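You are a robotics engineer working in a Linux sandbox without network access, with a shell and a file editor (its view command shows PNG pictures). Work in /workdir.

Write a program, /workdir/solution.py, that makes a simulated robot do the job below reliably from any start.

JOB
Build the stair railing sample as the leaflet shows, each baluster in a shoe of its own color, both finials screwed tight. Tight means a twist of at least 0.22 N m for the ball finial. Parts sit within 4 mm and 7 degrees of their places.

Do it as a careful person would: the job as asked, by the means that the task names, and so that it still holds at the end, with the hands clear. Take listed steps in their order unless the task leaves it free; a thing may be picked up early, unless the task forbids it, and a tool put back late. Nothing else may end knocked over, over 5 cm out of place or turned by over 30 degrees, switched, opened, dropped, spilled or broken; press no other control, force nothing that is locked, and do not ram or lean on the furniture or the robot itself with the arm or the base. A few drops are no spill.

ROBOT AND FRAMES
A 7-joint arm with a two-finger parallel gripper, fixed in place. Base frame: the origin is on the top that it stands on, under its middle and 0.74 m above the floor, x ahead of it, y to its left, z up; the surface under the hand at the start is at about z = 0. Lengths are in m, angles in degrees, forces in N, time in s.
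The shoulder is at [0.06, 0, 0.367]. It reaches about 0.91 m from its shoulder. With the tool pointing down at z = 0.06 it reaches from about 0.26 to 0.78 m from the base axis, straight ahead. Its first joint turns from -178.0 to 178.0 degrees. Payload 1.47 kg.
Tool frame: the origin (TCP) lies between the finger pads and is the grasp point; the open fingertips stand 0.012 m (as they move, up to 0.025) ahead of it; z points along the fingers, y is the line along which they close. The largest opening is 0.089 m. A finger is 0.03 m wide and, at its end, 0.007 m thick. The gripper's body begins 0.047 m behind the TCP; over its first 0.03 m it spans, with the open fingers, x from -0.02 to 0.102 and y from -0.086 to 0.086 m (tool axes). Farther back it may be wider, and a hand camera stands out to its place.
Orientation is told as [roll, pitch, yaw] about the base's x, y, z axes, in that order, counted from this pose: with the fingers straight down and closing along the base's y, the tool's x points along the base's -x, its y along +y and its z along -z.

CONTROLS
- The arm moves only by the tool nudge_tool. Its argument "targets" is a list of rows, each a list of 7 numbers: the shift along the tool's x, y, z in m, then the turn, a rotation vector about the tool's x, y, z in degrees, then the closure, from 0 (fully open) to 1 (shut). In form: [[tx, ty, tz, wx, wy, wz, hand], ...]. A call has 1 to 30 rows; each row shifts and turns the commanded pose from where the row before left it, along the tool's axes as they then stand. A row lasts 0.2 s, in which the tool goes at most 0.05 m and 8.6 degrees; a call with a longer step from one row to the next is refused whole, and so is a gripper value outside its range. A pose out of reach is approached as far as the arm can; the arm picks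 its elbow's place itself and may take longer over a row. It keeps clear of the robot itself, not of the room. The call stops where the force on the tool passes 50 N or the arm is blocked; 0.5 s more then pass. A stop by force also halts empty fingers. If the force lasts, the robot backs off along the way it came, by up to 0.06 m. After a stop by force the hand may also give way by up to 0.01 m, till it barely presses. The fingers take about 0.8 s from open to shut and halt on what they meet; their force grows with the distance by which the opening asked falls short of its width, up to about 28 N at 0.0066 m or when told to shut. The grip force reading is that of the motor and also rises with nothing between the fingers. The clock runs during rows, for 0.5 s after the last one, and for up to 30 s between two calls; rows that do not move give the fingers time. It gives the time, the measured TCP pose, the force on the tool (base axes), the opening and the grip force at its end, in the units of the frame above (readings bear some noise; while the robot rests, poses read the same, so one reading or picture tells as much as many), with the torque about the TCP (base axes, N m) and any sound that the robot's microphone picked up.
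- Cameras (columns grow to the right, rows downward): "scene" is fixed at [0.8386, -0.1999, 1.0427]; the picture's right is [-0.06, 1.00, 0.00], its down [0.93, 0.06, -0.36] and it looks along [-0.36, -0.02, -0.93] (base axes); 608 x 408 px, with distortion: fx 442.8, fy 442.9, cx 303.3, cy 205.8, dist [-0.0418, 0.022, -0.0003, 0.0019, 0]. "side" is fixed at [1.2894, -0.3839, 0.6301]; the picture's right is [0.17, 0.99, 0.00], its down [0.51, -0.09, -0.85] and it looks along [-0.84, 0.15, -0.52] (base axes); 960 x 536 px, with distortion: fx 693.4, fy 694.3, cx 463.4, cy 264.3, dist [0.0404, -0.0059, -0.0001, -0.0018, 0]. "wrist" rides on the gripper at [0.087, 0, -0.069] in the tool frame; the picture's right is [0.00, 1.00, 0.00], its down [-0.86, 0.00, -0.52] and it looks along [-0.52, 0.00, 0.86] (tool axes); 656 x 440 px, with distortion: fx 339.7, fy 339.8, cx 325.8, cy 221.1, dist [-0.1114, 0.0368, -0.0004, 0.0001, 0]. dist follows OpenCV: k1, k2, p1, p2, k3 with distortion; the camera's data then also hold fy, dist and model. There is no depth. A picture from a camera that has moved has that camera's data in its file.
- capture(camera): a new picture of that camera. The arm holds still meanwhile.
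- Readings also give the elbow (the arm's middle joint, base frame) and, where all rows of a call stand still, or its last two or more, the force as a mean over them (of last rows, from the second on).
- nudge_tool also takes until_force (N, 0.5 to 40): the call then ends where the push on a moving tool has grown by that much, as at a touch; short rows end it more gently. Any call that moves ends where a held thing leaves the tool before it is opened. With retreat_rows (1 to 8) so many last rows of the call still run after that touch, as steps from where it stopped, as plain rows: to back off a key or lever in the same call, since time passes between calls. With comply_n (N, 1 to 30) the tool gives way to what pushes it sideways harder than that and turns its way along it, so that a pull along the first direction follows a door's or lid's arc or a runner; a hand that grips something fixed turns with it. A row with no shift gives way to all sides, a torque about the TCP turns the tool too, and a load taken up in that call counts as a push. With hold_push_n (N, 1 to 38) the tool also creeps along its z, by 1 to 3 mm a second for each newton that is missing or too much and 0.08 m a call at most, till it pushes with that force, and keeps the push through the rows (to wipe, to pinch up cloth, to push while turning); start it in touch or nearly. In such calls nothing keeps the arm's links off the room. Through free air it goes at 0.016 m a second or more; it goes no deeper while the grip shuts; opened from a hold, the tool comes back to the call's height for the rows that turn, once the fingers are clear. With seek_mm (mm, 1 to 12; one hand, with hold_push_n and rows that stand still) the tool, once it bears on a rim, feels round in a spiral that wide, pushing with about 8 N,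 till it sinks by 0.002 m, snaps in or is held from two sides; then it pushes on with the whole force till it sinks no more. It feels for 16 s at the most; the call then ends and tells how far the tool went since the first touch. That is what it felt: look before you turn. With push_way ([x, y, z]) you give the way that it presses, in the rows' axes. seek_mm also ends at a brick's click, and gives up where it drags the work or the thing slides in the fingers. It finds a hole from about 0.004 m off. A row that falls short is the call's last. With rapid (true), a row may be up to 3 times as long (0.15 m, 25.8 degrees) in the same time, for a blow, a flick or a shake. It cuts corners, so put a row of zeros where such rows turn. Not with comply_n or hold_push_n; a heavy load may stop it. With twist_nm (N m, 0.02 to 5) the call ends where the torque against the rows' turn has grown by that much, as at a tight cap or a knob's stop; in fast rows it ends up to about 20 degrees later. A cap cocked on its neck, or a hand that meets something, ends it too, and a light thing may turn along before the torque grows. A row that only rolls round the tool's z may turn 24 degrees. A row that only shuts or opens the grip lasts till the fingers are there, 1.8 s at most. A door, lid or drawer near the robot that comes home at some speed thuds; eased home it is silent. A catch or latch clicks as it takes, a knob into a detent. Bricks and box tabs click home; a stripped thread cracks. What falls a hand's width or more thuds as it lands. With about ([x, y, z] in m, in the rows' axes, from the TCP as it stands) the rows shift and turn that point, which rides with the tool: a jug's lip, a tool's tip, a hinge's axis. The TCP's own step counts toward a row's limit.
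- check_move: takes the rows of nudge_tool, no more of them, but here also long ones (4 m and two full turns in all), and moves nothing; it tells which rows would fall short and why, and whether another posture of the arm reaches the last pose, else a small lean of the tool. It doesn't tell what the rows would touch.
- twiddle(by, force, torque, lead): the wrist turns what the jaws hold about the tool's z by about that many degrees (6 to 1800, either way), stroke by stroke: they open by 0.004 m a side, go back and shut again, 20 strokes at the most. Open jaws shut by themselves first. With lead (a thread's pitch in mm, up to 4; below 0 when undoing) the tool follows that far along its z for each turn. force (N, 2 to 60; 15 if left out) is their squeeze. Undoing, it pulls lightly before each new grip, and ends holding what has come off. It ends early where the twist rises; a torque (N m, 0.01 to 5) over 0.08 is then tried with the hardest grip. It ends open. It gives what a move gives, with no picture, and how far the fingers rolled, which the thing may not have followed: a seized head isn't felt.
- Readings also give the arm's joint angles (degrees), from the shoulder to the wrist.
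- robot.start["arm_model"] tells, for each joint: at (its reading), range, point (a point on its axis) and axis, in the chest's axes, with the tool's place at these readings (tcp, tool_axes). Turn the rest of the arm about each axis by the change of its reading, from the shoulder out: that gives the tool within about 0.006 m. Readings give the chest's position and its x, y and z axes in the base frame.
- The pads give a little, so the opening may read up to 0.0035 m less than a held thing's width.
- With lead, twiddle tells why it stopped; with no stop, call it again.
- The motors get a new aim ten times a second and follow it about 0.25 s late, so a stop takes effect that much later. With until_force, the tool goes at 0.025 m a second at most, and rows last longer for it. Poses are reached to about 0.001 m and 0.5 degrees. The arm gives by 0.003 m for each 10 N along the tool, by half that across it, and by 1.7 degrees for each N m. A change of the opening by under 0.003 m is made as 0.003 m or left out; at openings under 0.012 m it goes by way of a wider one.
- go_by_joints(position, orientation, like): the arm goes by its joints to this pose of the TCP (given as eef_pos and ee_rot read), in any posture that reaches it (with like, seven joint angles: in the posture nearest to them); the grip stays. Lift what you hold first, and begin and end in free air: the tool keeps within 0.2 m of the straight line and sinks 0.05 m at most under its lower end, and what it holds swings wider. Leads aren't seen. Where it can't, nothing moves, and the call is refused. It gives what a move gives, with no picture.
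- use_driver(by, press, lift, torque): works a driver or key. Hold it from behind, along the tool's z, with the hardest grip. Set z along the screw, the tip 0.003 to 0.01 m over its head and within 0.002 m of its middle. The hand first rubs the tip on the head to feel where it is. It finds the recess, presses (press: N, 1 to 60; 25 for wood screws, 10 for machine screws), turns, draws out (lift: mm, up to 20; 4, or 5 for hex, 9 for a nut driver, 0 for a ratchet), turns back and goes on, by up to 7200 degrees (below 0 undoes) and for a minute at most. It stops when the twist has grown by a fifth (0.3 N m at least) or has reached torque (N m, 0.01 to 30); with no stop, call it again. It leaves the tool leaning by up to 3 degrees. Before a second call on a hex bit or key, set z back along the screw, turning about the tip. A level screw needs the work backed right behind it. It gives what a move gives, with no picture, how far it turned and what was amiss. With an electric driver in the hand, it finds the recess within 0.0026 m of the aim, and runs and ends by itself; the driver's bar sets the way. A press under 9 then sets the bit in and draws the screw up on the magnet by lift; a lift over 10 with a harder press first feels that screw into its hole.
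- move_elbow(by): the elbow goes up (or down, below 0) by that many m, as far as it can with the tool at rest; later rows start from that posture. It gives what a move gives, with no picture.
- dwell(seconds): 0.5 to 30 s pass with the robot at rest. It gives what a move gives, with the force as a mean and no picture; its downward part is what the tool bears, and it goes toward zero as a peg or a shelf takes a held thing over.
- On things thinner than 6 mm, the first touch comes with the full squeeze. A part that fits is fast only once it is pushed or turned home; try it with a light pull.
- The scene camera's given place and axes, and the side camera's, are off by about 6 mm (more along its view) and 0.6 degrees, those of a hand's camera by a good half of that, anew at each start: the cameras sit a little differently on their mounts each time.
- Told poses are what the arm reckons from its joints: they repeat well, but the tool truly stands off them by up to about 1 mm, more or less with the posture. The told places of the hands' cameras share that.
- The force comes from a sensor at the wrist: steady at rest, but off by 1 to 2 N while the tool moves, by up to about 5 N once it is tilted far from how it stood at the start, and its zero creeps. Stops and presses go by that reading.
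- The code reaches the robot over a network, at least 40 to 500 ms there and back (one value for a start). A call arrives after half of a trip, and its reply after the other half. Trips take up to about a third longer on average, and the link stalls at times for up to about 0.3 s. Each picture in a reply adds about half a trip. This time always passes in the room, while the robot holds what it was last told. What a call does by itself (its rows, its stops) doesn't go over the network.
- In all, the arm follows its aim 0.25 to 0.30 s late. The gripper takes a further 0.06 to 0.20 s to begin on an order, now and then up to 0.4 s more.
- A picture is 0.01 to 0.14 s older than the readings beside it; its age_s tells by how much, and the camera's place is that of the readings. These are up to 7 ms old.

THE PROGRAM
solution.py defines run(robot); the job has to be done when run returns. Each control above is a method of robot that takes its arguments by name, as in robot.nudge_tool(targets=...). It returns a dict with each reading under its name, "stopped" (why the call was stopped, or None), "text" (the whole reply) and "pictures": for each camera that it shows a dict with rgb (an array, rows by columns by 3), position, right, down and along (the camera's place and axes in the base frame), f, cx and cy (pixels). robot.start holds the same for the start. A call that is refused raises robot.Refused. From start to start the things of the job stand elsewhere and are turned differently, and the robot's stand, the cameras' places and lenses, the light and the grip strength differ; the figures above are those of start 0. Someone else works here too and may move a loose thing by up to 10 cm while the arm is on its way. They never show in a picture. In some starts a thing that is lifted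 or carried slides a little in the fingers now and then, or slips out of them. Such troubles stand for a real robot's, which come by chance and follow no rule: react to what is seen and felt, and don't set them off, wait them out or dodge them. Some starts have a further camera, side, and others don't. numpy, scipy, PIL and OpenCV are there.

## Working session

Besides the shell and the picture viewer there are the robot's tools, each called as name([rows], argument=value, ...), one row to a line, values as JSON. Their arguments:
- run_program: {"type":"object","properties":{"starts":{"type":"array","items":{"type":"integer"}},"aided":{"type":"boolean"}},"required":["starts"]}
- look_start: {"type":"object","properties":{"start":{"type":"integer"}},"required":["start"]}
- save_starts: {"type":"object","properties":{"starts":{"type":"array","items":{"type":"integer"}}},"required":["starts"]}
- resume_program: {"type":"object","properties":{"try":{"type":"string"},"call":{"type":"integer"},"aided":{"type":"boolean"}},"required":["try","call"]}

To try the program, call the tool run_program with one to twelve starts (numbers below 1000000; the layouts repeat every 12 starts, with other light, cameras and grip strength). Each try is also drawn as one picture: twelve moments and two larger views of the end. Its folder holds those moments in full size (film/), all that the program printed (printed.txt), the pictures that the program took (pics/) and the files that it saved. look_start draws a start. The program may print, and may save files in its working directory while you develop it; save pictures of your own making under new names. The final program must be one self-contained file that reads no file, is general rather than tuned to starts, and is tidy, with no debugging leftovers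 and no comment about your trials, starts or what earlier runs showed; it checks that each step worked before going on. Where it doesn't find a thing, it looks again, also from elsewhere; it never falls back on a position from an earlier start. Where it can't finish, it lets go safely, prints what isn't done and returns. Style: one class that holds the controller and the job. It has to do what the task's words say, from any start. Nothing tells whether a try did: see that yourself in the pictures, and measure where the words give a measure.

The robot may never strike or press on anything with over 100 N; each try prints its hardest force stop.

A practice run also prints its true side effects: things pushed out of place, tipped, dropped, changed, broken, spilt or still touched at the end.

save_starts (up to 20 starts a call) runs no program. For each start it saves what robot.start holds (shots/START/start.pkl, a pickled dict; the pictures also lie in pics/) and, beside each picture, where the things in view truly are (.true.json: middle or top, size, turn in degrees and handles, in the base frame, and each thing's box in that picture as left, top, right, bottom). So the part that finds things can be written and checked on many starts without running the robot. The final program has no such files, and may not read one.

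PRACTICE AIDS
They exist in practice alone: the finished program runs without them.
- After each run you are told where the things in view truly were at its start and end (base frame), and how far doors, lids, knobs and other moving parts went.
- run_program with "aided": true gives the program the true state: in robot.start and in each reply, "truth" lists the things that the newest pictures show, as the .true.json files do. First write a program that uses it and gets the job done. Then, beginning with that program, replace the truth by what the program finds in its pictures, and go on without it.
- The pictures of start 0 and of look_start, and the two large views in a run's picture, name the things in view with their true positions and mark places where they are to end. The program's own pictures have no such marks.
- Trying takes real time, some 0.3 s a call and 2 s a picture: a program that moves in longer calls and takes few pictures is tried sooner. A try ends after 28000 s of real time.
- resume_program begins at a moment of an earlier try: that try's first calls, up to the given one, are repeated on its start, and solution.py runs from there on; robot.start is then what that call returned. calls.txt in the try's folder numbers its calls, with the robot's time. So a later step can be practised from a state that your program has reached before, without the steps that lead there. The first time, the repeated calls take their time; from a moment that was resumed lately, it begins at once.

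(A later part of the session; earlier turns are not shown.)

```bash
cd /workdir/runs/046_start97; ls; ls pics | wc -l; head -5 calls.txt | cut -c1-300; cat /workdir/dev/cp.py; cat /workdir/dev/mont.py; cat /workdir/dev/w.py
```

```text
calls.txt
film
film.png
pics
printed.txt
solution.py
500
1 3.0 s go_by_joints
2 4.9 s go_by_joints
3 6.8 s go_by_joints
4 8.8 s go_by_joints
5 9.6 s nudge_tool
import sys
from w import run_nums
# cp.py RUN from to : calls with picture numbers
run=sys.argv[1];nums=iter(run_nums(run)[1:]);out=[]
for l in open(f'/workdir/runs/{run}/calls.txt'):
    w=l.split()
    if not w[0].isdigit(): continue
    t='%s:%s'%(w[0],w[3][0]) if w[3]!='capture' else '%s:[%d]@%.0f'%(w[0],next(nums),float(w[1]))
    if int(sys.argv[2])<=int(w[0])<=int(sys.argv[3]): out.append(t)
print(' '.join(out))
from w import *
import sys,glob
# mont.py RUN num...  (montage of the run's pictures)
run=sys.argv[1];ims=[]
for a in sys.argv[2:]:
    f=glob.glob(f'/workdir/runs/{run}/pics/{int(a):03d}_wrist.png')[0];im=cv2.resize(gam(cv2.imread(f)[...,::-1],.75),(492,330),interpolation=cv2.INTER_AREA);im=np.ascontiguousarray(im);cv2.putText(im,a,(5,20),0,.7,(255,255,0),2);ims.append(im)
while len(ims)%3 and len(ims)>3: ims.append(ims[0]*0)
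save('a.png',np.vstack([np.hstack(ims[i:i+3]) for i in range(0,len(ims),3)]))
from common import *
from sol import *
def world_from_truth(ts, extra=None):
    W={'stand':np.eye(4)};k=0
    for t in ts:
        n=t['name'];c=t['centre'];F=shift(c[0],c[1],0)@turn(2,t['yaw']);col=n.split()[0]
        if n=='stair tread': W['tread']=F;W['table']=F@shift(0,.07,0)
        elif 'shoe' in n: W[col+' shoe']=shift(z=c[2]-.01)@F
        elif n=='baluster rest': W['rest']=F
        elif 'baluster' in n: W[col+' bar']=shift(z=c[2])@F@turn(0,t['tilt'])
        elif 'handrail' in n: W['rail']=shift(z=c[2]-.014)@F
        elif 'finial' in n: W[('left','right')[k]+' finial']=shift(z=c[2])@F@turn(1,-t['tilt'])@shift(z=-.0235);k+=1
        elif 'leaflet' in n: W['leaflet']=F
    if extra:
        if 'rest' not in W:
            a,b=W['copper bar'][:3,3],W['silver bar'][:3,3];W['rest']=shift(*((a+b)/2)[:2])@turn(2,np.degrees(np.arctan2(*(a-b)[1::-1])))
        if 'leaflet' not in W: W['leaflet']=W['tread']@shift(-.3,.285,0)
    return W
def draw(view,name,frame,im,zoom=1,col=(0,255,0),solids=None):
    sh=SHAPES[kind_of(name)];eye=carry(inv(frame),view.camera[None,:3,3])[0]
    s=outline(sh.edges,eye)[0];P=sh.edges[s,0];P=P[~self_hidden(sh,eye,P)];P=carry(frame,P)
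    if solids is not None: P=P[~hidden(view.camera[:3,3],P,solids)]
    uv=project(view,P);uv=uv[read(view.open,uv)>0]
    for p in ((uv+.5)*zoom-.5).round().astype(int): cv2.circle(im,tuple(p.tolist()),1 if zoom>2 else 0,col,-1)
def handblock(T,op,m=.005):
    h=hand_spheres(op);return np.c_[carry(T,h[:,:3]),h[:,3]+m]
def armblock(q):
    L=forward(q)[1];return np.array([[*carry(L[int(l)],np.array([[x,y,z]]))[0],r] for l,x,y,z,r in ARM])
def zoomed(rgb,z): return cv2.resize(gam(rgb,.75),None,fx=z,fy=z,interpolation=cv2.INTER_CUBIC)
def flat_about(F,name): return pose(None,carry(F,SOLIDS[kind_of(name)][:1,:3])[0])
FLAT=np.array([.004,.004,0,0,0,.05])
def tool_of(r): return pose(Rotation.from_euler('xyz',r['ee_rot'],degrees=True).as_matrix()@DOWN[:3,:3],r['eef_pos'])
def start_view(d,cam):
    b=handblock(tool_of(d),.0887)
    if cam!='wrist': b=np.vstack([b,armblock(np.radians(d['joint angles'])),thing_spheres('stand',np.eye(4))])
    return make_view(d['pictures'][cam],b)
def err(n,F,G):
    k=kind_of(n);S=SYMMETRIES.get(k,turn(2,[0,180]) if k!='leaflet' else turn(2,[0]))
    return norm((middle_of(n,F)-middle_of(n,G))[:2,3])*1000,min(gap(F@s,G)[1] for s in S)
class Log(list):
    def __getitem__(s,k):
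        if isinstance(k,slice): return [s[i] for i in range(len(s))[k]]
        l=dict(list.__getitem__(s,k))
        if l['p']['rgb'].ndim<3: l['p']={**l['p'],'rgb':cv2.imdecode(l['p']['rgb'],1)}
        return l
def getlog(run):
    import glob
    return Log(sum([pickle.load(open(f,'rb')) for f in sorted(glob.glob(f'/workdir/runs/{run}/log*.pkl'))],[]))
def offline(run,k=None,call=None):
    import types
    s=int(run.split('start')[1]);L=getlog(run);b=RailingBuilder(types.SimpleNamespace(start=load(s%12)))
    if len(L):
        l=L[k if k is not None else max(i for i,x in enumerate(L) if x['n']<=call)]
        b.things,b.held,b.hold,b.mount,b.cast,b.mount_doubt=dict(l['things']),l['held'],l['hold'],l['mount'],l['cast'],.002
        b.tool,b.joints,b.opening=l['tool'],l['joints'],l['opening'];b.view=b.wrist_view(l['p']);b.eye=b.eye@b.mount
    if call is not None:
        for a,v in pickle.loads(pickle.load(open(f'/workdir/runs/{run}/snaps.pkl','rb'))[call]).items(): setattr(b,a,v)
    b.trace=lambda *a:print(*[np.round(x,3) if not isinstance(x,str) and x is not None else x for x in a])
    return b,L
def plan_picture(things,size=520):
    im=np.full((350,size,3),255,np.uint8);Fi=inv(things['table'])
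    px=lambda P:np.int32(np.c_[260+carry(Fi,P)[:,0]*420,170-carry(Fi,P)[:,1]*420])
    cv2.polylines(im,[px(carry(things['table'],np.array([[-.6,-.35,0],[.6,-.35,0],[.6,.35,0],[-.6,.35,0]])))],True,(200,200,200))
    for n,F in sorted(things.items(),key=lambda x:x[1][2,3]):
        if n=='table': continue
        col=(0,0,0) if 'black' in n else (220,180,0) if 'gold' in n else (150,150,170) if 'silver' in n else (220,90,30) if 'copper' in n else (0,0,255) if n=='stand' else (170,130,90)
        for bx in SOLIDS[kind_of(n)][:1 if n=='leaflet' else 9]:
            h=cv2.convexHull(px(carry(F,bx[:3]+grid(*[[-1,1]]*3)*bx[3:6])))
            cv2.polylines(im,[h],True,col) if n in('stand','leaflet','tread') else cv2.fillConvexPoly(im,h,col)
    c=tuple(px(SHOULDER[None])[0].tolist());cv2.circle(im,c,int(.70*420),(0,200,255),1)
    return im
np.set_printoptions(precision=3,suppress=True,linewidth=200)
def run_pic(run,num):
    p=json.load(open(f'/workdir/runs/{run}/pics/{num:03d}_wrist.json'));p['rgb']=np.ascontiguousarray(cv2.imread(f'/workdir/runs/{run}/pics/{num:03d}_wrist.png')[...,::-1]);return p
def run_nums(run):
    import glob
    return sorted(int(f.split('/')[-1].split('_')[0]) for f in glob.glob(f'/workdir/runs/{run}/pics/*_wrist.png'))
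def plain(run,calib=slice(4,8)):
    """builder for an unaided run without log: things from the layout, mount from the calibration pictures"""
    import types
    s=int(run.split('start')[1]);b=RailingBuilder(types.SimpleNamespace(start=load(s%12)))
    W=world_from_truth(layout(s),1);W['first finial'],W['second finial']=W.pop('left finial'),W.pop('right finial');b.things=W
    eye=inv(b.tool)@make_view(run_pic(run,0),handblock(b.tool,.08)).camera
    def view(num,op=.0887):
        p=run_pic(run,num);cam=pose(np.array([p['right'],p['down'],p['along']]).T,p['position']);b.tool,b.opening=cam@inv(eye),op
        b.view=b.wrist_view(p);return b.view
    b.vw=view;b.trace=lambda *a:print(*[np.round(x,3) if not isinstance(x,str) and x is not None else x for x in a])
    it=iter(run_nums(run)[calib]);b.look=lambda *a,**k:view(next(it));b.calibrate();del b.look
    return b
```

View /workdir/runs/046_start97/film.png

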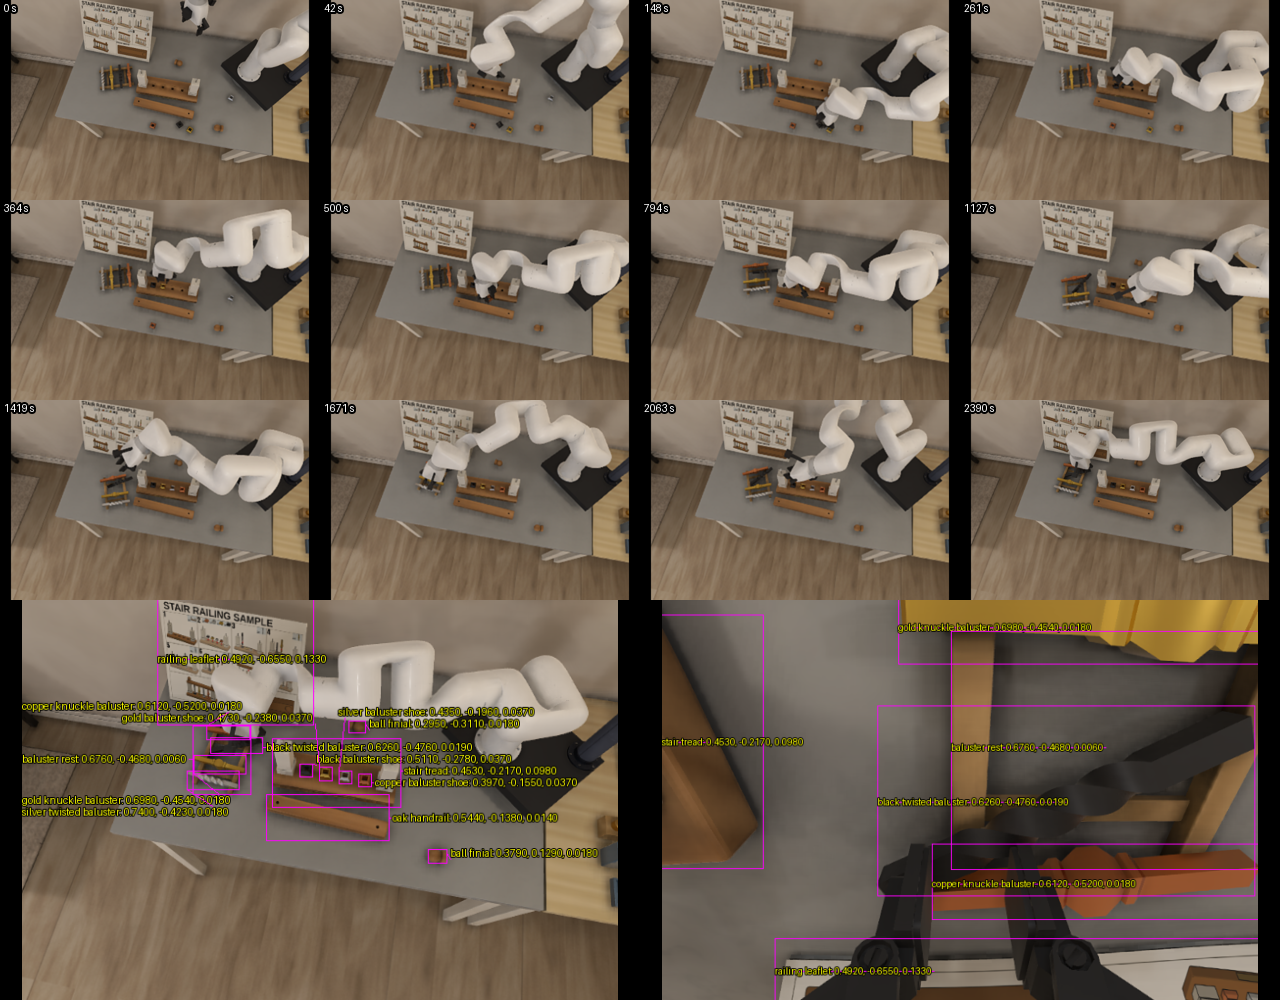

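```bash
cd /workdir/dev; python3 cp.py 046_start97 240 1271 | sed -E 's/[0-9]+:n/n/g; s/[0-9]+:g/g/g; s/[0-9]+:c/c/g; s/([ngc]) ([ngc])/\1\2/g; s/([ngc]) ([ngc])/\1\2/g'; sed -n 300,305p ../runs/046_start97/calls.txt
```

```text
gngngngngnc 251:[281]@451 nnn 255:[285]@455 nnn 259:[289]@459 nnnnnnnnnn 270:[300]@473 nggnn 276:[307]@481 nnnnnn 283:[314]@489 n 285:[316]@492 nnngngngngngncnn 302:[334]@511 nnn 306:[338]@516 nnn 310:[342]@520 nnnnnnnnnn 321:[354]@534 ngggnn 328:[361]@542 nnnnnnnnnnnggn 343:[377]@571 ngggnn 350:[384]@584 nnnnnn 357:[392]@592 n 359:[394]@594 nnnggn 366:[401]@605 ggn 370:[405]@610 ggn 374:[409]@615 ggn 378:[414]@622 ggn 382:[418]@628 gn 385:[421]@632 ggn 389:[425]@640 ggn 393:[429]@646 ggn 397:[434]@680 ggn 401:[438]@686 gn 404:[441]@692 ggn 408:[445]@708 ggn 412:[450]@713 nggggnn 420:[458]@727 nngggn 427:[465]@740 gn 430:[468]@743 gn 433:[472]@753 ggn 437:[476]@774 ggn 441:[480]@779 442:[481]@783 ggggn 448:[487]@791 449:[488]@791 450:[489]@791 451:[490]@792 ggn 455:[495]@796 gggggggnn 465:[505]@812 nnggn 471:[511]@823 gn 474:[514]@827 ggn 478:[519]@844 ggn 482:[523]@848 gggnn 488:[529]@859 nnggn 494:[535]@870 gggggn 501:[542]@880 gn 504:[546]@895 gn 507:[549]@901 gn 510:[552]@904 511:[553]@925 gggn 516:[558]@931 517:[559]@931 518:[560]@931 519:[561]@932 gn 522:[564]@935 nggnn 528:[571]@945 nnnnnnnnngn 540:[583]@966 ggn 544:[587]@972 gnn 548:[591]@982 nnnnnnnnnngn 561:[605]@1000 ggggn 567:[611]@1008 ggnn 572:[616]@1019 nnnnnnnngn 583:[627]@1034 gn 586:[630]@1037 gnn 590:[635]@1047 nnnnnnnngn 601:[646]@1062 gn 604:[649]@1068 gnn 608:[653]@1074 nnnnggn 616:[661]@1088 gn 619:[664]@1092 gn 622:[667]@1095 ggn 626:[672]@1130 gn 629:[675]@1134 gn 632:[678]@1145 gn 635:[681]@1155 ggn 639:[685]@1161 ggn 643:[689]@1168 gn 646:[692]@1182 gn 649:[695]@1185 gn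 652:[699]@1194 gn 655:[702]@1197 gggn 660:[707]@1204 ggn 664:[711]@1220 ggn 668:[715]@1225 gn 671:[718]@1229 ggn 675:[722]@1244 ggn 679:[726]@1250 gn 682:[730]@1274 ggn 686:[734]@1290 ggn 690:[738]@1295 gnn 694:[742]@1322 nnnnnnnnnngn 707:[755]@1340 ggn 711:[760]@1351 ggnn 716:[765]@1358 nnnnnnnnnnggn 730:[779]@1380 gn 733:[782]@1387 ggnn 738:[787]@1397 nnnnnnnnnnggggn 754:[804]@1422 ggn 758:[808]@1429 ggnn 763:[813]@1437 nnnnnnnnnnggn 777:[827]@1460 ggn 781:[831]@1472 gnn 785:[835]@1477 nnnnnnnnnnggn 799:[850]@1500 ggn 803:[854]@1508 ggnn 808:[859]@1520 nnnnnnnngn 819:[870]@1537 nggggn 826:[877]@1552 gn 829:[880]@1555 gggn 834:[885]@1563 gn 837:[888]@1566 838:[889]@1586 ggggn 844:[896]@1595 845:[897]@1595 846:[898]@1595 847:[899]@1595 ggnn 852:[904]@1602 nnnnnnggn 862:[914]@1616 ggn 866:[918]@1622 gggn 871:[923]@1628 gn 874:[926]@1634 ggn 878:[930]@1640 gn 881:[933]@1644 gn 884:[936]@1653 gn 887:[939]@1656 ggn 891:[943]@1665 ggn 895:[947]@1669 gn 898:[951]@1672 ggn 902:[955]@1686 gn 905:[958]@1689 gn 908:[961]@1694 ggn 912:[965]@1710 gn 915:[968]@1713 gnn 919:[972]@1740 nnnnnnnngggn 932:[985]@1759 gn 935:[989]@1767 gnn 939:[993]@1774 nnnnnnnnnngggn 954:[1008]@1797 gn 957:[1011]@1806 ggn 961:[1015]@1812 ggnn 966:[1020]@1824 nnnnnnnnnggn 979:[1033]@1846 ggggn 985:[1040]@1860 gn 988:[1043]@1866 gn 991:[1046]@1878 gnn 995:[1050]@1886 nnnnnnnnnggn 1008:[1063]@1905 gn 1011:[1066]@1914 gnn 1015:[1070]@1923 nnnnnnnnnngn 1028:[1083]@1942 ggn 1032:[1087]@1954 ggnn 1037:[1093]@1962 nnnnnnnnnngggn 1052:[1108]@1984 gn 1055:[1111]@1992 ngn 1059:[1115]@1999 gn 1062:[1118]@2002 ggn 1066:[1122]@2018 gn 1069:[1125]@2022 1070:[1126]@2023 gggn 1075:[1131]@2029 1076:[1132]@2029 1077:[1133]@2029 1078:[1134]@2030 gggnn 1084:[1140]@2036 nnnnnnnnnngn 1097:[1153]@2054 gggn 1102:[1159]@2065 ggn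 1106:[1163]@2076 ggn 1110:[1167]@2092 gggnn 1116:[1173]@2103 nnnnnnnnggn 1128:[1185]@2120 ggn 1132:[1189]@2131 gnn 1136:[1193]@2136 nnnnnnnnnngn 1149:[1206]@2155 gn 1152:[1209]@2164 gnn 1156:[1213]@2171 nnnnnnnnnngn 1169:[1227]@2187 ggn 1173:[1231]@2197 ggnn 1178:[1236]@2205 nnnnnnnnnggn 1191:[1249]@2225 gn 1194:[1252]@2233 gnn 1198:[1256]@2240 nnnnnnggn 1208:[1266]@2254 gn 1211:[1269]@2258 ggn 1215:[1273]@2262 ggn 1219:[1277]@2269 ggn 1223:[1281]@2274 gn 1226:[1284]@2278 gn 1229:[1287]@2286 gn 1232:[1291]@2290 gggn 1237:[1296]@2301 ggn 1241:[1300]@2308 gn 1244:[1303]@2311 gn 1247:[1306]@2345 gn 1250:[1309]@2349 gn 1253:[1312]@2353 gggn 1258:[1317]@2372 gn 1261:[1320]@2375 ggnn 1266:[1325]@2383 nnnnn
300 510.0 s nudge_tool
301 511.0 s nudge_tool
302 511.1 s capture
303 513.4 s nudge_tool
304 514.4 s nudge_tool
305 515.4 s nudge_tool
```

```bash
cd /workdir/dev; python3 mont.py 046_start97 377 384 394 401 441 445 450 458 465 505 529 571
```

```text
(no output)
```

View /workdir/out/a.png

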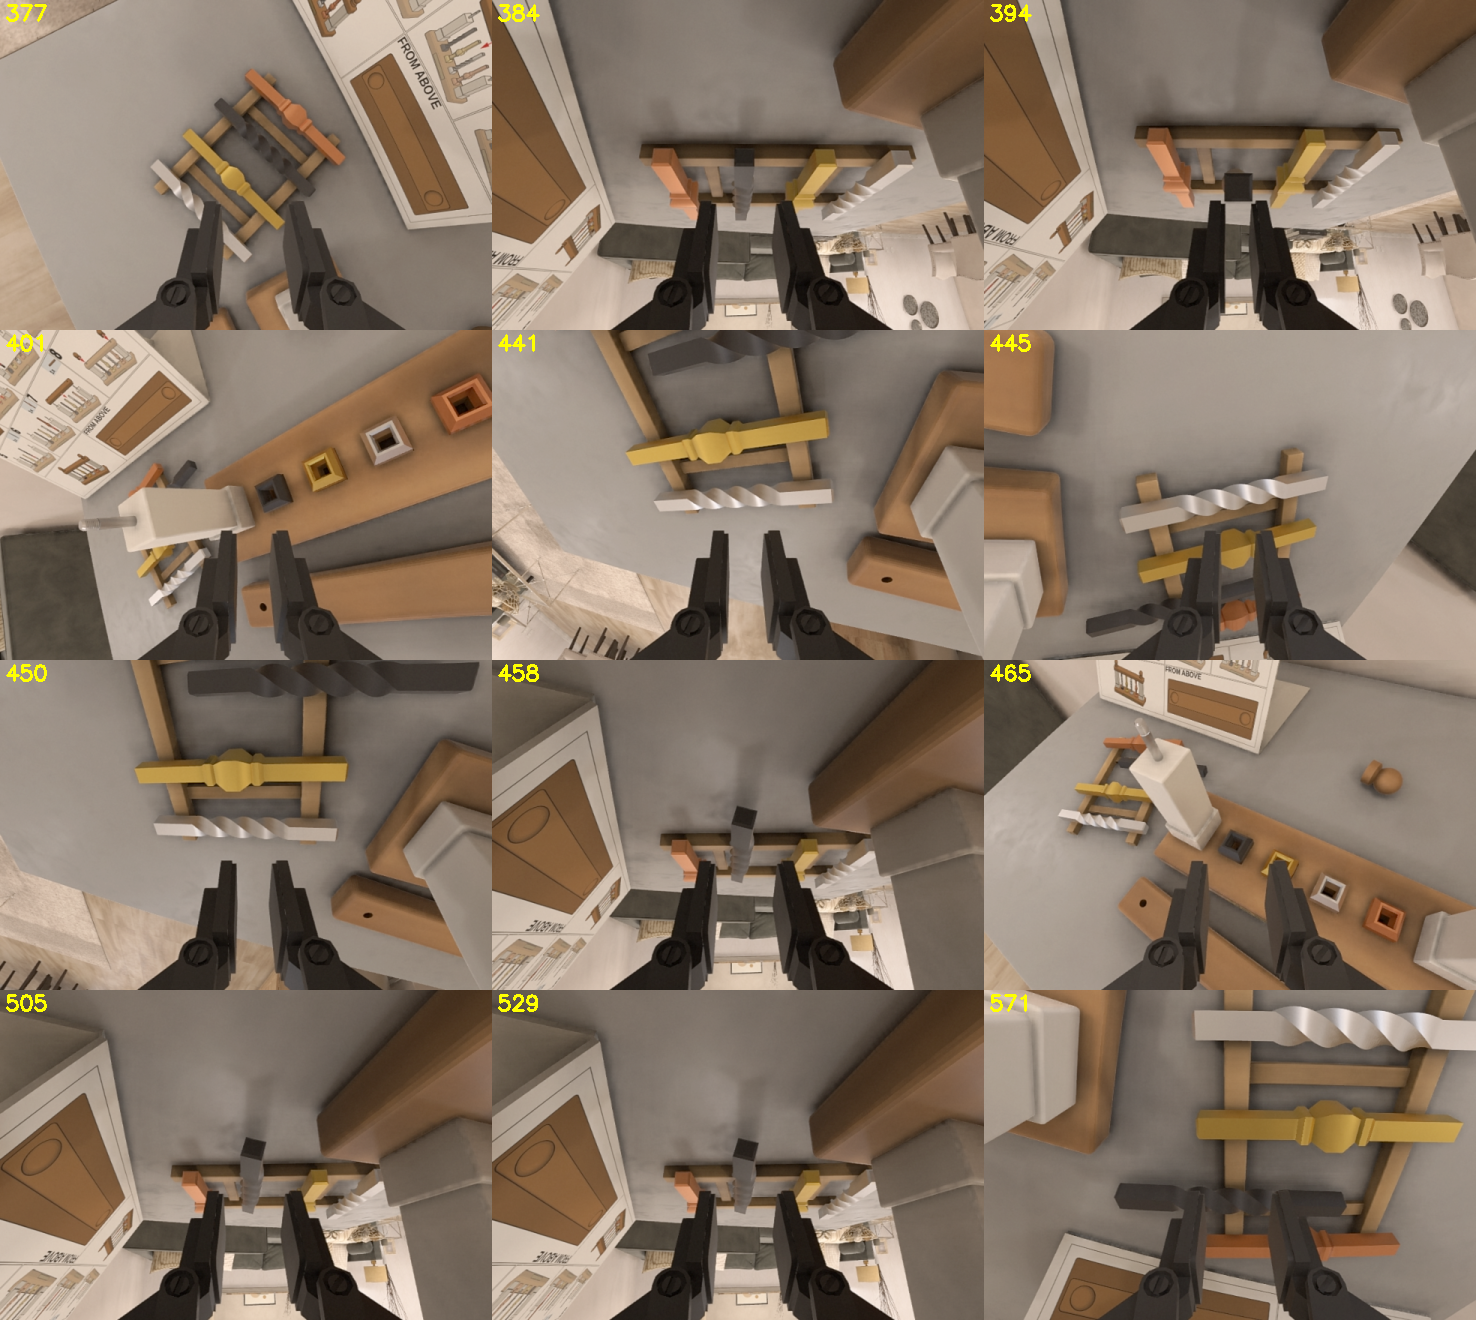

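```bash
cd /workdir/dev; sed -n 150,540p parts/50_vision.py
```

```text
        rgb=rgb, grain=cv2.GaussianBlur(np.dstack([xx - yy, 2 * xy]) / (xx + yy + 12)[..., None], (0, 0), 0.8),
        camera=pose(np.array([picture[axis] for axis in ("right", "down", "along")]).T, picture["position"]) @ mount,
        focal=np.array([picture["f"], picture.get("fy", picture["f"])]), colors={},
        centre=np.array([picture["cx"], picture["cy"]]), dist=picture.get("dist", [0] * 5), open=whole_picture(rgb))
    view.tint, view.cast = tints(picture["rgb"], cast)
    for *middle, radius in blockers:
        depth = (middle - view.camera[:3, 3]) @ view.camera[:3, 2]
        if depth > radius + 0.01:
            ball = project(view, middle + radius * unit(grid(*[[-1, -0.4, 0.4, 1]] * 3)))
            cv2.fillConvexPoly(view.open, cv2.convexHull(np.int32(ball)), 0)
    view.open = cv2.erode(view.open, np.ones((7, 7), np.uint8))
    return view


def project(view, points, camera=None):
    camera = view.camera if camera is None else camera
    local = (points - camera[:3, 3]) @ camera[:3, :3]
    depth = np.maximum(local[..., 2], 1e-4)
    x, y = np.clip(local[..., 0] / depth, -1.6, 1.6), np.clip(local[..., 1] / depth, -1.6, 1.6)
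    k1, k2, p1, p2, k3 = view.dist
    r2 = x * x + y * y
    stretch = 1 + r2 * (k1 + r2 * (k2 + r2 * k3)) + 2 * (p1 * y + p2 * x)
    return np.stack([x * stretch + p2 * r2, y * stretch + p1 * r2], -1) * view.focal + view.centre


def read(image, pixels):
    return image[np.clip(pixels[..., 1] + 0.5, 0, image.shape[0] - 1).astype(int),
                 np.clip(pixels[..., 0] + 0.5, 0, image.shape[1] - 1).astype(int)]


def hidden(eyes, points, solids):
    """Whether a solid stands between eye and point."""
    points, eyes = np.broadcast_arrays(points, eyes)
    starts, ways = np.float32(points.reshape(-1, 3).T), np.float32((eyes - points).reshape(-1, 3).T)
    blocked = np.zeros(starts.shape[1], bool)
    for frame, half, radius in zip(np.float32(solids[0]), np.float32(solids[1]), np.float32(solids[2])):
        pace = 1 / (frame[:3, :3].T @ ways + 1e-9)
        middle, spread = frame[:3, :3].T @ (frame[:3, 3:] - starts) * pace, (half + 0.8 * radius)[:, None] * abs(pace)
        enter, leave = (middle - spread).max(0), (middle + spread).min(0)
        blocked |= (enter < leave) & (leave > 0.015) & (enter < 1)
    return blocked.reshape(points.shape[:-1])


def self_hidden(shape, eye, points):
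    """Whether a thing's own surface hides points of it, all in its frame."""
    corner, one, other = shape.triangles[:, 0], *np.moveaxis(shape.triangles[:, 1:] - shape.triangles[:, :1], 1, 0)
    rays, start = unit(points - eye), eye - corner
    scale = rays @ np.cross(other, one).T
    scale[np.abs(scale) < 1e-14] = 1e-14
    u, v = rays @ np.cross(other, start).T / scale, rays @ np.cross(start, one).T / scale
    reach = (other * np.cross(start, one)).sum(1) / scale
    short = (reach > 0) & (reach < norm(points - eye, axis=1)[:, None] - 0.004)
    return ((u > 0) & (v > 0) & (u + v < 1) & short).any(1)


def outline(edges, eyes):
    """For each eye: which edges show, which of them are silhouettes, and the way across each."""
    point, one, other = edges[:, 0], edges[:, 1], edges[:, 2]
    sight = unit(eyes[..., None, :] - point)
    front, behind = dot(sight, one) > 0, dot(sight, other) > 0
    sharp, outward = dot(one, other) < 0.9, one + other
    across = np.cross(np.where(sharp[:, None], np.cross(one, other), np.cross(sight, outward)), sight)
    across = unit(across) * np.where(dot(across, outward) < 0, -1, 1)[..., None]
    return (front != behind) | (sharp & front), front != behind, across


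def thinned(shape, count):
    """The shape with so few samples that about this many edge points show at once."""
    showing = outline(shape.edges, np.array([0.11, 0.23, 0.4]))[0].mean()
    return SimpleNamespace(edges=shape.edges[:int(count / showing)], faces=shape.faces[:count])


def in_view(view, points, solids):
    """The pixels of these points, and whether each of them shows."""
    pixels = project(view, points)
    return pixels, read(view.open, pixels) * (solids is None or ~hidden(view.camera[:3, 3], points, solids))


def ripple(view, frames, solids):
    """For each pose of a twisted bar: how much of the shading along it follows the twist, and the points seen."""
    along = np.arange(-0.0375, 0.04, 0.005)
    side = unit(np.cross(frames[:, :3, 2], frames[:, :3, 3] - view.camera[:3, 3]))[:, None]
    lines = np.stack([carry(frames, along[:, None] * EZ) + off * side for off in (-0.005, -0.002, 0.002, 0.005)], 1)
    pixels, seen = in_view(view, lines, solids)
    light, count = read(view.tint[..., 2], pixels) * seen, seen.sum(2)
    light = light - seen * (light.sum(2) / np.maximum(count, 1))[..., None]
    wave = 2 * np.abs(light @ np.exp(2j * np.pi * along / TWIST_PERIOD)) ** 2 / np.maximum(count, 12)
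    return count, (wave.sum(1) / ((light ** 2).sum((1, 2)) + 0.06))[:, None]


def sockets(view, frames, solids):
    """For each pose of the rail: the points seen, and whether sockets show on its top or are missing underneath."""
    sight = dot(unit(view.camera[:3, 3] - frames[:, :3, 3]), frames[:, :3, 2])[:, None]
    line = carry(frames @ shift(z=RAIL_HEIGHT * (sight[:, 0] > 0)), np.outer(np.arange(-0.105, 0.106, 0.007), EX))
    pixels, seen = in_view(view, line, solids)
    light, seen = read(view.tint[..., 2], pixels), seen[:, 2:-2]
    dark = seen * ramp(np.minimum(light[:, :-4], light[:, 4:]) - light[:, 2:-2], 0.1, 0.3)
    share = dark.sum(1, keepdims=True) / (seen.sum(1, keepdims=True) + 1)
    return seen * np.abs(sight), np.abs(ramp(share, 0, 0.12) - (sight < 0))


def evidence(view, name, frames, shape, solids):
    """For each pose: sums and counts for edges that agree, color inside and outside, a pattern, edges in view."""
    color, eyes = color_map(view, name), carry(inv(frames), view.camera[None, :3, 3])[:, 0]
    shown, rim, across = outline(shape.edges, eyes)
    (at, seen), (spots, lit) = (in_view(view, carry(frames, part[:, 0]), solids) for part in (shape.edges, shape.faces))
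    normal = unit(project(view, carry(frames, shape.edges[:, 0] + 1e-4 * across)) - at)
    seen, lit = seen * shown, lit * (dot(eyes[:, None] - shape.faces[:, 0], shape.faces[:, 1]) > 0)
    pattern = {"twisted": ripple, "rail": sockets}.get(kind_of(name), lambda *_: (lit, 0))(view, frames, solids)
    grain, (nx, ny) = read(view.grain, at), np.moveaxis(normal, -1, 0)
    aligned = grain[..., 0] * (nx * nx - ny * ny) + grain[..., 1] * 2 * nx * ny
    inner, outer = read(color, spots), read(color, at + 4 * normal)
    cues = (seen, aligned), (lit, inner), (seen * rim, outer), pattern, (shown, seen)
    return np.array([((weights * values).sum(1), weights.sum(1)) for weights, values in cues])


def agreement(views, name, frames, shapes, solids):
    """For each pose of a thing: how well it explains the pictures (about 1.5 if it does), its share in view,
    and how surely it is more than a patch of that color."""
    sums, share, fitted = np.zeros((5, 2, len(frames))), np.zeros(len(frames)), len(frames) == 1
    for view, shape in zip(views, shapes):
        size, middles = np.array(view.open.shape[::-1]), frames[:, :3, 3]
        inside = np.flatnonzero((np.abs(project(view, middles) - size / 2) < size * (9 if fitted else 0.75)).all(1))
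        for part in np.array_split(inside, len(inside) // 500 + 1):
            found = evidence(view, name, frames[part], shape, solids)
            sums[..., part] += found / np.maximum(norm(middles[part] - view.camera[:3, 3], axis=1), 0.2) ** 2
            share[part] = np.maximum(share[part], found[4, 0] / (found[4, 1] + 1))
    edges, inner, outer, pattern, _ = sums[:, 0] / (sums[:, 1] + 5)
    agreed = 1.5 * edges + inner - 0.7 * outer
    if kind_of(name) == "twisted":
        return agreed + edges + 0.3 * pattern, share, ramp(pattern, 0.05, 0.55)
    small = kind_of(name) in ("shoe", "finial")
    return agreed - 0.5 * pattern, share, ramp(edges, 0.1, 0.45) if fitted and small else np.ones(len(frames))


def likeness(agreed, share, distinct):
    """In a search, an agreement counts in full only for a distinct thing that is mostly in view."""
    return agreed * np.minimum(share / 0.7, 1) * distinct


def search(score, spots, lying, step, degrees):
    """The pose that scores best, from each way of lying at each spot, narrowed down in rounds."""
    places, lying = np.repeat(spots, len(lying), 0), np.tile(lying, (len(spots), 1, 1))
    scores = score(pose(None, places) @ lying, 30)
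    rng = np.random.default_rng(0)
    for keep, reach in ((150, 0.5), (40, 0.35), (20, 0.2), (10, 0.1)):
        best = np.repeat(np.argsort(-scores)[:keep], 10)
        jitter = reach * rng.normal(size=(len(best), 3)) * (np.arange(len(best)) % 10 > 0)[:, None]
        places, lying = places[best] + jitter * [step, step, 0], turn(2, degrees * jitter[:, 2]) @ lying[best]
        scores = score(pose(None, places) @ lying, 100)
    best = np.argmax(scores)
    return pose(None, places[best]) @ lying[best]


def find_table(views):
    """The table's frame, with y towards the wall: grey ends at its front and ends, and goes on at its back."""
    half_x, half_y = TABLE_HALF
    rim = np.array([(x, -half_y, 0, 0, -1, 0) for x in np.linspace(-0.55, 0.55, 12)]
                   + [(side * half_x, y, 0, side, 0, 0) for side in (-1, 1) for y in np.linspace(-0.3, 0.2, 6)])
    back = np.array([(x, half_y + 0.06, 0) for x in np.linspace(-0.55, 0.55, 12)])

    def score(frames, count):
        total = 0
        for view in views:
            grey = (color_map(view, "table") - 0.5) * view.open
            for width in (0.05,) if count < 50 else (0.008, 0.025, 0.06):
                inner, outer = (read(grey, project(view, carry(frames, rim[:, :3] + way * rim[:, 3:])))
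                                for way in (-width, width))
                total = total + np.minimum(inner, -outer).sum(1) + 0.3 * (inner - outer).sum(1)
            total = total + 0.3 * read(grey, project(view, carry(frames, back))).sum(1)
        return total

    spots = np.c_[grid(*[np.arange(-0.7, 0.71, 0.05)] * 2), np.zeros(29 * 29)]
    return search(score, spots, turn(2, np.arange(0, 360, 6)), 0.05, 6)


def edge_offsets(view, at, normal, reach):
    """How far along its normal each point lies from a strong edge nearby, and that edge's weight."""
    steps = np.arange(-reach - 1, reach + 1.01, 0.25)
    lines = np.float32([(at + side * normal[:, ::-1] * [-1, 1])[:, None] + steps[:, None] * normal[:, None]
                        for side in (-0.7, 0, 0.7)])
    profile = np.mean([cv2.remap(view.rgb, line[..., 0], line[..., 1], cv2.INTER_CUBIC) for line in lines], 0)
    slope, steps = norm(profile[:, 4:] - profile[:, :-4], axis=2), steps[3:-3]
    before, here, after = slope[:, :-2], slope[:, 1:-1], slope[:, 2:]
    peaks = np.where((here >= before) & (here >= after), here, 0)
    best = np.arange(len(at)), (np.sqrt(peaks) * np.exp(-0.5 * (steps / reach) ** 2)).argmax(1)
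    bend = np.minimum(before[best] - 2 * here[best] + after[best], -1e-6)
    return steps[best[1]] + 0.25 * np.clip(0.5 * (before[best] - after[best]) / bend, -1, 1), ramp(peaks[best], 3, 15)


def fit(views, name, frame, about, slack, solids, mount_slack=np.zeros(6), reaches=(5, 3, 2, 1.5, 1.5)):
    """Lays a thing's edges on those in the pictures.

    The thing may shift along and turn about the axes of `about` by some `slack`, and the camera
    on its mount by some `mount_slack`. Returns the thing's pose and the mount's correction.
    """
    shape, scale, values = SHAPES[kind_of(name)], np.r_[slack, mount_slack], np.zeros(12)

    def poses(values):
        return about @ twist(values[:6] * scale[:6]) @ inv(about) @ frame, twist(values[6:] * scale[6:])

    for reach in reaches:
        now, mount = poses(values)
        rows, offsets, weights = [np.eye(12)], [-values], [np.ones(12)]
        for view in views:
            camera = view.camera @ mount
            eye = carry(inv(now), camera[None, :3, 3])[0]
            shown, _, across = outline(shape.edges, eye)
            points, across = shape.edges[shown, 0], across[shown]
            at = project(view, carry(now, points), camera)
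            normal = unit(project(view, carry(now, points + 1e-4 * across), camera) - at)
            good = (read(view.open, at + reach * normal) * read(view.open, at - reach * normal) > 0)
            good &= ~hidden(camera[:3, 3], carry(now, points), solids) & ~self_hidden(shape, eye, points)
            if not good.any():
                continue
            points, at, normal = points[good], at[good], normal[good]
            moved = [poses(values + 1e-3 * change) for change in np.eye(12)]
            rows.append(np.stack([((project(view, carry(thing, points), view.camera @ seat) - at) * normal).sum(1)
                                  for thing, seat in moved], 1) * 1e3)
            offset, weight = edge_offsets(view, at, normal, reach)
            offsets.append(offset)
            weights.append(weight)
        rows, offsets, weights = np.vstack(rows), np.concatenate(offsets), np.concatenate(weights)
        change = np.zeros(12)
        for tolerance in reach * np.array([1, 0.6, 0.4, 0.3, 0.3]):
            trust = weights / (1 + ((offsets - rows @ change) / tolerance) ** 2)
            trust[:12] = 1
            change = np.linalg.solve(rows.T * trust @ rows, rows.T * trust @ offsets)
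        values = values + change
    return poses(values)


# For each kind: the spacing of the search, the height of its colored middle, and that patch's radius.
SEARCH = {"leaflet": (0.02, 0.13, 0.1), "tread": (0.012, 0.03, 0.045),
          "rail": (0.012, 0.025, 0.02), "rest": (0.008, 0.01, 0.065), "twisted": (0.006, 0.018, 0.006),
          "knuckle": (0.006, 0.018, 0.008), "shoe": (0.005, 0.012, 0.012), "finial": (0.006, 0.018, 0.014)}
# How far a fit may shift and turn a thing that lies on a top, is held, or is seen from close by, and the camera.
ON_TOP = np.array([0.004, 0.004, 0, 0, 0, 0.06])
IN_HAND = np.array([0.002, 0.0005, 0.002, 0.005, 0.03, 0.005])
CLOSE_BY = np.array([0.003, 0.003, 0.001, 0.012, 0.012, 0.02])
ON_MOUNT = np.array([0.004, 0.004, 0.004, 0.008, 0.008, 0.008])
# How far a held thing is sought from where it last sat: across and along the line of sight, and in degrees.
SLIDES = {"shoe": (0.007, 0.004, 30), "finial": (0.007, 0.004, 25), "rail": (0, 0, 15)}


def best_of(found):
    """The best of these pairs of a likeness and a pose."""
    return max(found, key=lambda one: one[0])


def middle_of(name, frame):
    return pose(None, carry(frame, SOLIDS[kind_of(name)][:1, :3])[0])


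def match(views, name, frame, solids):
    """The agreement and share in view of a thing in one pose, without the parts that it hides itself."""
    shape, shapes = SHAPES[kind_of(name)], []
    for view in views:
        eye = carry(inv(frame), view.camera[None, :3, 3])[0]
        edges = shape.edges[outline(shape.edges, eye)[0]]
        shapes.append(SimpleNamespace(edges=edges[~self_hidden(shape, eye, edges[:, 0])],
                                      faces=shape.faces[~self_hidden(shape, eye, shape.faces[:, 0])]))
    return np.ravel(agreement(views, name, frame[None], shapes, solids))


def uncovered(view, solids, level):
    """The view without the parts that are covered by those of these solids that rise above a level."""
    mask = view.open.copy()
    for frame, half, radius in zip(*solids):
        corners = carry(frame, grid(*[np.linspace(-1, 1, 4)] * 3) * (half + 0.8 * radius))
        corners = corners[(corners - view.camera[:3, 3]) @ view.camera[:3, 2] > 0.03]
        if (corners[:, 2] > level).any():
            cv2.fillConvexPoly(mask, cv2.convexHull(np.int32(project(view, corners))), 0)
    return SimpleNamespace(**{**vars(view), "open": mask})


def lengthwise(views, name, frame, solids):
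    """A thing's pose after sliding it along its length to where the most of its edges and color show."""
    shape, half = thinned(SHAPES[kind_of(name)], 200), SOLIDS[kind_of(name)][0, 3:6]
    frames = frame @ pose(None, np.outer(np.linspace(-0.6, 0.6, 141), np.diag(half)[np.argmax(half)]))
    edges, color = sum(evidence(view, name, frames, shape, solids) for view in views)[:2]
    return frames[np.argmax(edges[0] - 0.15 * edges[1] + color[0] - 0.5 * color[1])]


def overlapping(name, frames, solids):
    """Whether a thing in each of these poses would take up room that others have."""
    return clearance(frames, thing_spheres(kind_of(name), np.eye(4)), solids, 0) < -0.003


def detect(views, name, spots, solids, restings):
    """Seeks a thing, lying in one of these ways, at the spots that show its color. Returns likeness and pose."""
    kind, masked = kind_of(name), [uncovered(view, solids, spots[:, 2].max(initial=0)) for view in views]
    step, height, radius = SEARCH[kind]
    patch = np.c_[radius * grid(*[np.linspace(-0.8, 0.8, 5)] * 2), np.full(25, height)]
    if len(spots) > 300:
        colored, seen = np.zeros((2, len(spots)))
        for view in masked:
            pixels = project(view, spots[:, None] + patch)
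            shown = read(view.open, pixels)
            colored, seen = colored + (read(color_map(view, name), pixels) * shown).sum(1), seen + shown.sum(1)
        share = colored / (seen + 5)
        spots = spots[np.argsort(-share)[:min((share > 0.1).sum(), 1500 if kind == "shoe" else 500)]]
    else:
        masked = views
    shapes = {count: [thinned(SHAPES[kind], count)] * len(views) for count in (30, 100)}
    degrees = min(np.degrees(1.3 * step / np.abs(shapes[30][0].faces[:, 0]).max()), 20)

    def score(frames, count):
        if count == 30:
            return likeness(*agreement(masked, name, frames, shapes[count], None))
        return likeness(*agreement(views, name, frames, shapes[count], solids)) - overlapping(name, frames, solids)

    def fitted(frame):
        return fit(views, name, frame, middle_of(name, frame), ON_TOP * step / 0.006, solids)[0]

    found = [(-np.inf, None)]
    for resting, span, doubt in restings if len(spots) else ():
        frame = search(score, spots, turn(2, np.arange(-span / 2, span / 2, degrees)) @ resting, step, degrees)
        frame = fitted(lengthwise(views, name, fitted(frame), solids))
        doubt += name in PLACES and overlapping(name, frame, solids)
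        found.append((likeness(*match(views, name, frame, solids)) - doubt, frame))
    return best_of(found)


def detect_leaning(views, name, frame, solids):
    """Seeks a thing near a frame in any attitude, as when it leans on something. Returns likeness and pose."""
    kind, middle, rng = kind_of(name), middle_of(name, np.eye(4)), np.random.default_rng(0)
    core, half = thing_spheres(kind, np.eye(4)), SOLIDS[kind][0, 3:6]
    slack = 0.006 * np.r_[1, 1, 1, 1 / np.maximum(np.roll(half, 1), np.roll(half, 2))]
    frames, shapes = frame[None], [thinned(SHAPES[kind], 60)] * len(views)
    for copies, reach, keep in ((15000, [1, 1, 1, 5, 5, 5], 300), (20, 0.4, 150), (20, 0.25, 60), (20, 0.12, 12)):
        jitter = reach * slack * rng.normal(size=(len(frames) * copies, 6))
        jitter[::copies] = 0
        frames = np.repeat(frames, copies, 0) @ middle @ twist(jitter) @ inv(middle)
        floor = (carry(frames, core[:, :3])[..., 2] - core[:, 3]).min(1)
        scores = likeness(*agreement(views, name, frames, shapes, solids))
        frames = frames[np.argsort((overlapping(name, frames, solids) | (floor < -0.003)) - scores)[:keep]]
    frames = [fit(views, name, one, one @ middle, slack / 2, solids)[0] for one in frames]
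    doubts = 0.2 + (clearance(np.array(frames), core, solids, 0) < -0.006)
    return best_of([(likeness(*match(views, name, one, solids)) - doubt, one) for one, doubt in zip(frames, doubts)])


def detect_mount(views, tread, solids):
    """Roughly, the tread's pose and the camera's seat on its mount, from where each view alone shows the tread."""
    marks, steps = grid(POCKETS, [-0.03, 0.03], [TREAD_TOP]), np.arange(-0.024, 0.025, 0.004)
    spots, lying = carry(tread, grid(steps, steps, [0])), [(turn(2, heading(tread)), 10, 0)]
    seen = [project(view, carry(detect([view], "tread", spots, solids, lying)[1], marks)) for view in views]

    def poses(values):
        return tread @ twist(values[:6] * ON_TOP * 3), twist(values[6:] * ON_MOUNT)

    def misfit(values):
        frame, mount = poses(values)
        expected = [project(view, carry(frame, marks), view.camera @ mount) for view in views]
        return np.r_[values, 0.3 * np.subtract(expected, seen).ravel()]

    return poses(least_squares(misfit, np.zeros(12), loss="soft_l1").x)


def detect_held(view, name, frame, tool, solids):
    """Where a held thing's edges show, which was last at this frame but may have slid between the fingers."""
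    views = [SimpleNamespace(**{**vars(view), "open": whole_picture(view.rgb), "tint": 0 * view.tint, "colors": {}})]
    kind, middle = kind_of(name), middle_of(name, frame)[:3, 3]
    across = unit(np.cross(tool[:3, 1], middle - view.camera[:3, 3]))
    about = pose(np.c_[across, tool[:3, 1], np.cross(across, tool[:3, 1])], middle)
    x, z, angle = np.unique(grid(np.linspace(-1, 1, 29), [-1, 0, 1], np.linspace(-1, 1, 21)) * SLIDES[kind], axis=0).T
    frames = about @ shift(x, 0, z) @ turn(1, angle) @ inv(about) @ frame
    doubt = 0.09 + 0.009 * np.abs(angle)
    best = np.argmax(agreement(views, name, frames, [thinned(SHAPES[kind], 100)], solids)[0] - doubt)
    found = [fit(views, name, start, about, IN_HAND, solids)[0] for start in (frame, frames[best])]
    stayed, slid = (match(views, name, one, solids)[0] for one in found)
    return found[int(slid > stayed + doubt[best])]


def detect_tip(views, name, frame, tool):
    """Where a held bar hangs, which may have swung: between these pictures, only what lies past its tip changes."""
    view = views[-1]
    pivot = min(carry(frame, np.outer([-0.068, 0.068], EZ)), key=lambda point: norm(point - tool[:3, 3]))
    about = pose(tool[:3, :3], pivot)
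    frames = about @ turn(1, np.arange(-12, 30, 0.2)) @ inv(about) @ frame
    last_rows = project(view, carry(frames, SHAPES[kind_of(name)].edges[:, 0]))[..., 1].max(1)
    column = int(project(view, pivot)[0])
    change = np.ptp([np.log(one.rgb[:, column - 4:column + 5] + 30) for one in views], axis=0).mean((1, 2))
    changed = np.flatnonzero(np.convolve(change > 0.35, np.ones(4), "valid") == 4)
    changed = changed[(changed > last_rows.min() - 3) & (changed < last_rows.max())]
    if not len(changed):
        return frame
    row = changed[0] - 1.5 + np.argmax(np.diff(change[changed[0] - 2:changed[0] + 5]))
    if row < last_rows.min() + 3:
        raise RuntimeError(f"the {name} has swung far in the fingers")
    return frames[np.argmax(last_rows < row)]
```

```bash
cd /workdir/dev; grep -n "rest\b\|\"rest\"" parts/30_shapes.py parts/40_plan.py | cut -c1-220; grep -n "^def \|^[A-Z_]* *=" parts/40_plan.py | cut -c1-150
```

```text
parts/30_shapes.py:27:        [x, 0, *rest] for x in (-POST_X, POST_X) for rest in (
parts/30_shapes.py:35:    "rest": [[0, y, 0.006, 0.1, 0.007, 0.006, 0] for y in (-0.055, 0.055)] + [
parts/30_shapes.py:50:SYMMETRIES["knuckle"], SYMMETRIES["rest"] = SYMMETRIES["twisted"], SYMMETRIES["rail"]
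parts/40_plan.py:63:    """Grips on one of the rest's two battens."""
parts/40_plan.py:89:         "rest": 0.014, "tread": POST_WIDTH}
parts/40_plan.py:99:SLIDING_GRIPS = {"rest": rest_grips(), "tread": post_grips(), "rail": rail_presses()}
4:def covered(grips, width, points):
10:def shoe_grips():
19:def bar_grips(alongs, upright):
28:def rail_grips(sides):
36:def finial_grips(pitches):
42:def finial_end_grips():
49:def rough_grips(points):
62:def rest_grips():
72:def post_grips():
79:def rail_presses():
88:WIDTH = {"shoe": SHOE_WIDTH, "twisted": BAR_WIDTH, "knuckle": BAR_WIDTH, "rail": RAIL_WIDTH, "finial": 0.036,
90:RISE = {"shoe": 0.015, "twisted": 0.05, "knuckle": 0.05, "rail": 0.05, "finial": 0.025}
91:LIFT = 0.015                       # how far a thing is lifted straight up when it is taken
94:GRIPS = {"shoe": shoe_grips(), "rail": rail_grips([0]), "finial": finial_grips([0]),
96:MOVING_GRIPS = {"shoe": [GRIPS["shoe"]], "rail": [GRIPS["rail"], rail_grips([90, -90]), rail_grips([180])],
99:SLIDING_GRIPS = {"rest": rest_grips(), "tread": post_grips(), "rail": rail_presses()}
100:RAISING_GRIP = finial_grips([60])[0][1]    # a finial is laid down only where this grip can stand it up again
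103:def width_of(name, grip):
109:def loaded_hand(name, grip):
114:def cheapest(choices):
119:def fitting(name, grips):
125:def backed_off(tools, distances):
130:def empty_path(tools):
135:def loaded_path(name, tools, taking):
145:def ways(paths, things, load, keep=30):
169:def travel(a, b):
174:def sway(a, b):
180:def arches(start, goal, highest):
200:def route(start, goal, room, rng, highest):
246:def clear_way(start, goal, things, load, held, rng=None):
272:def near_chord(start, goal):
```

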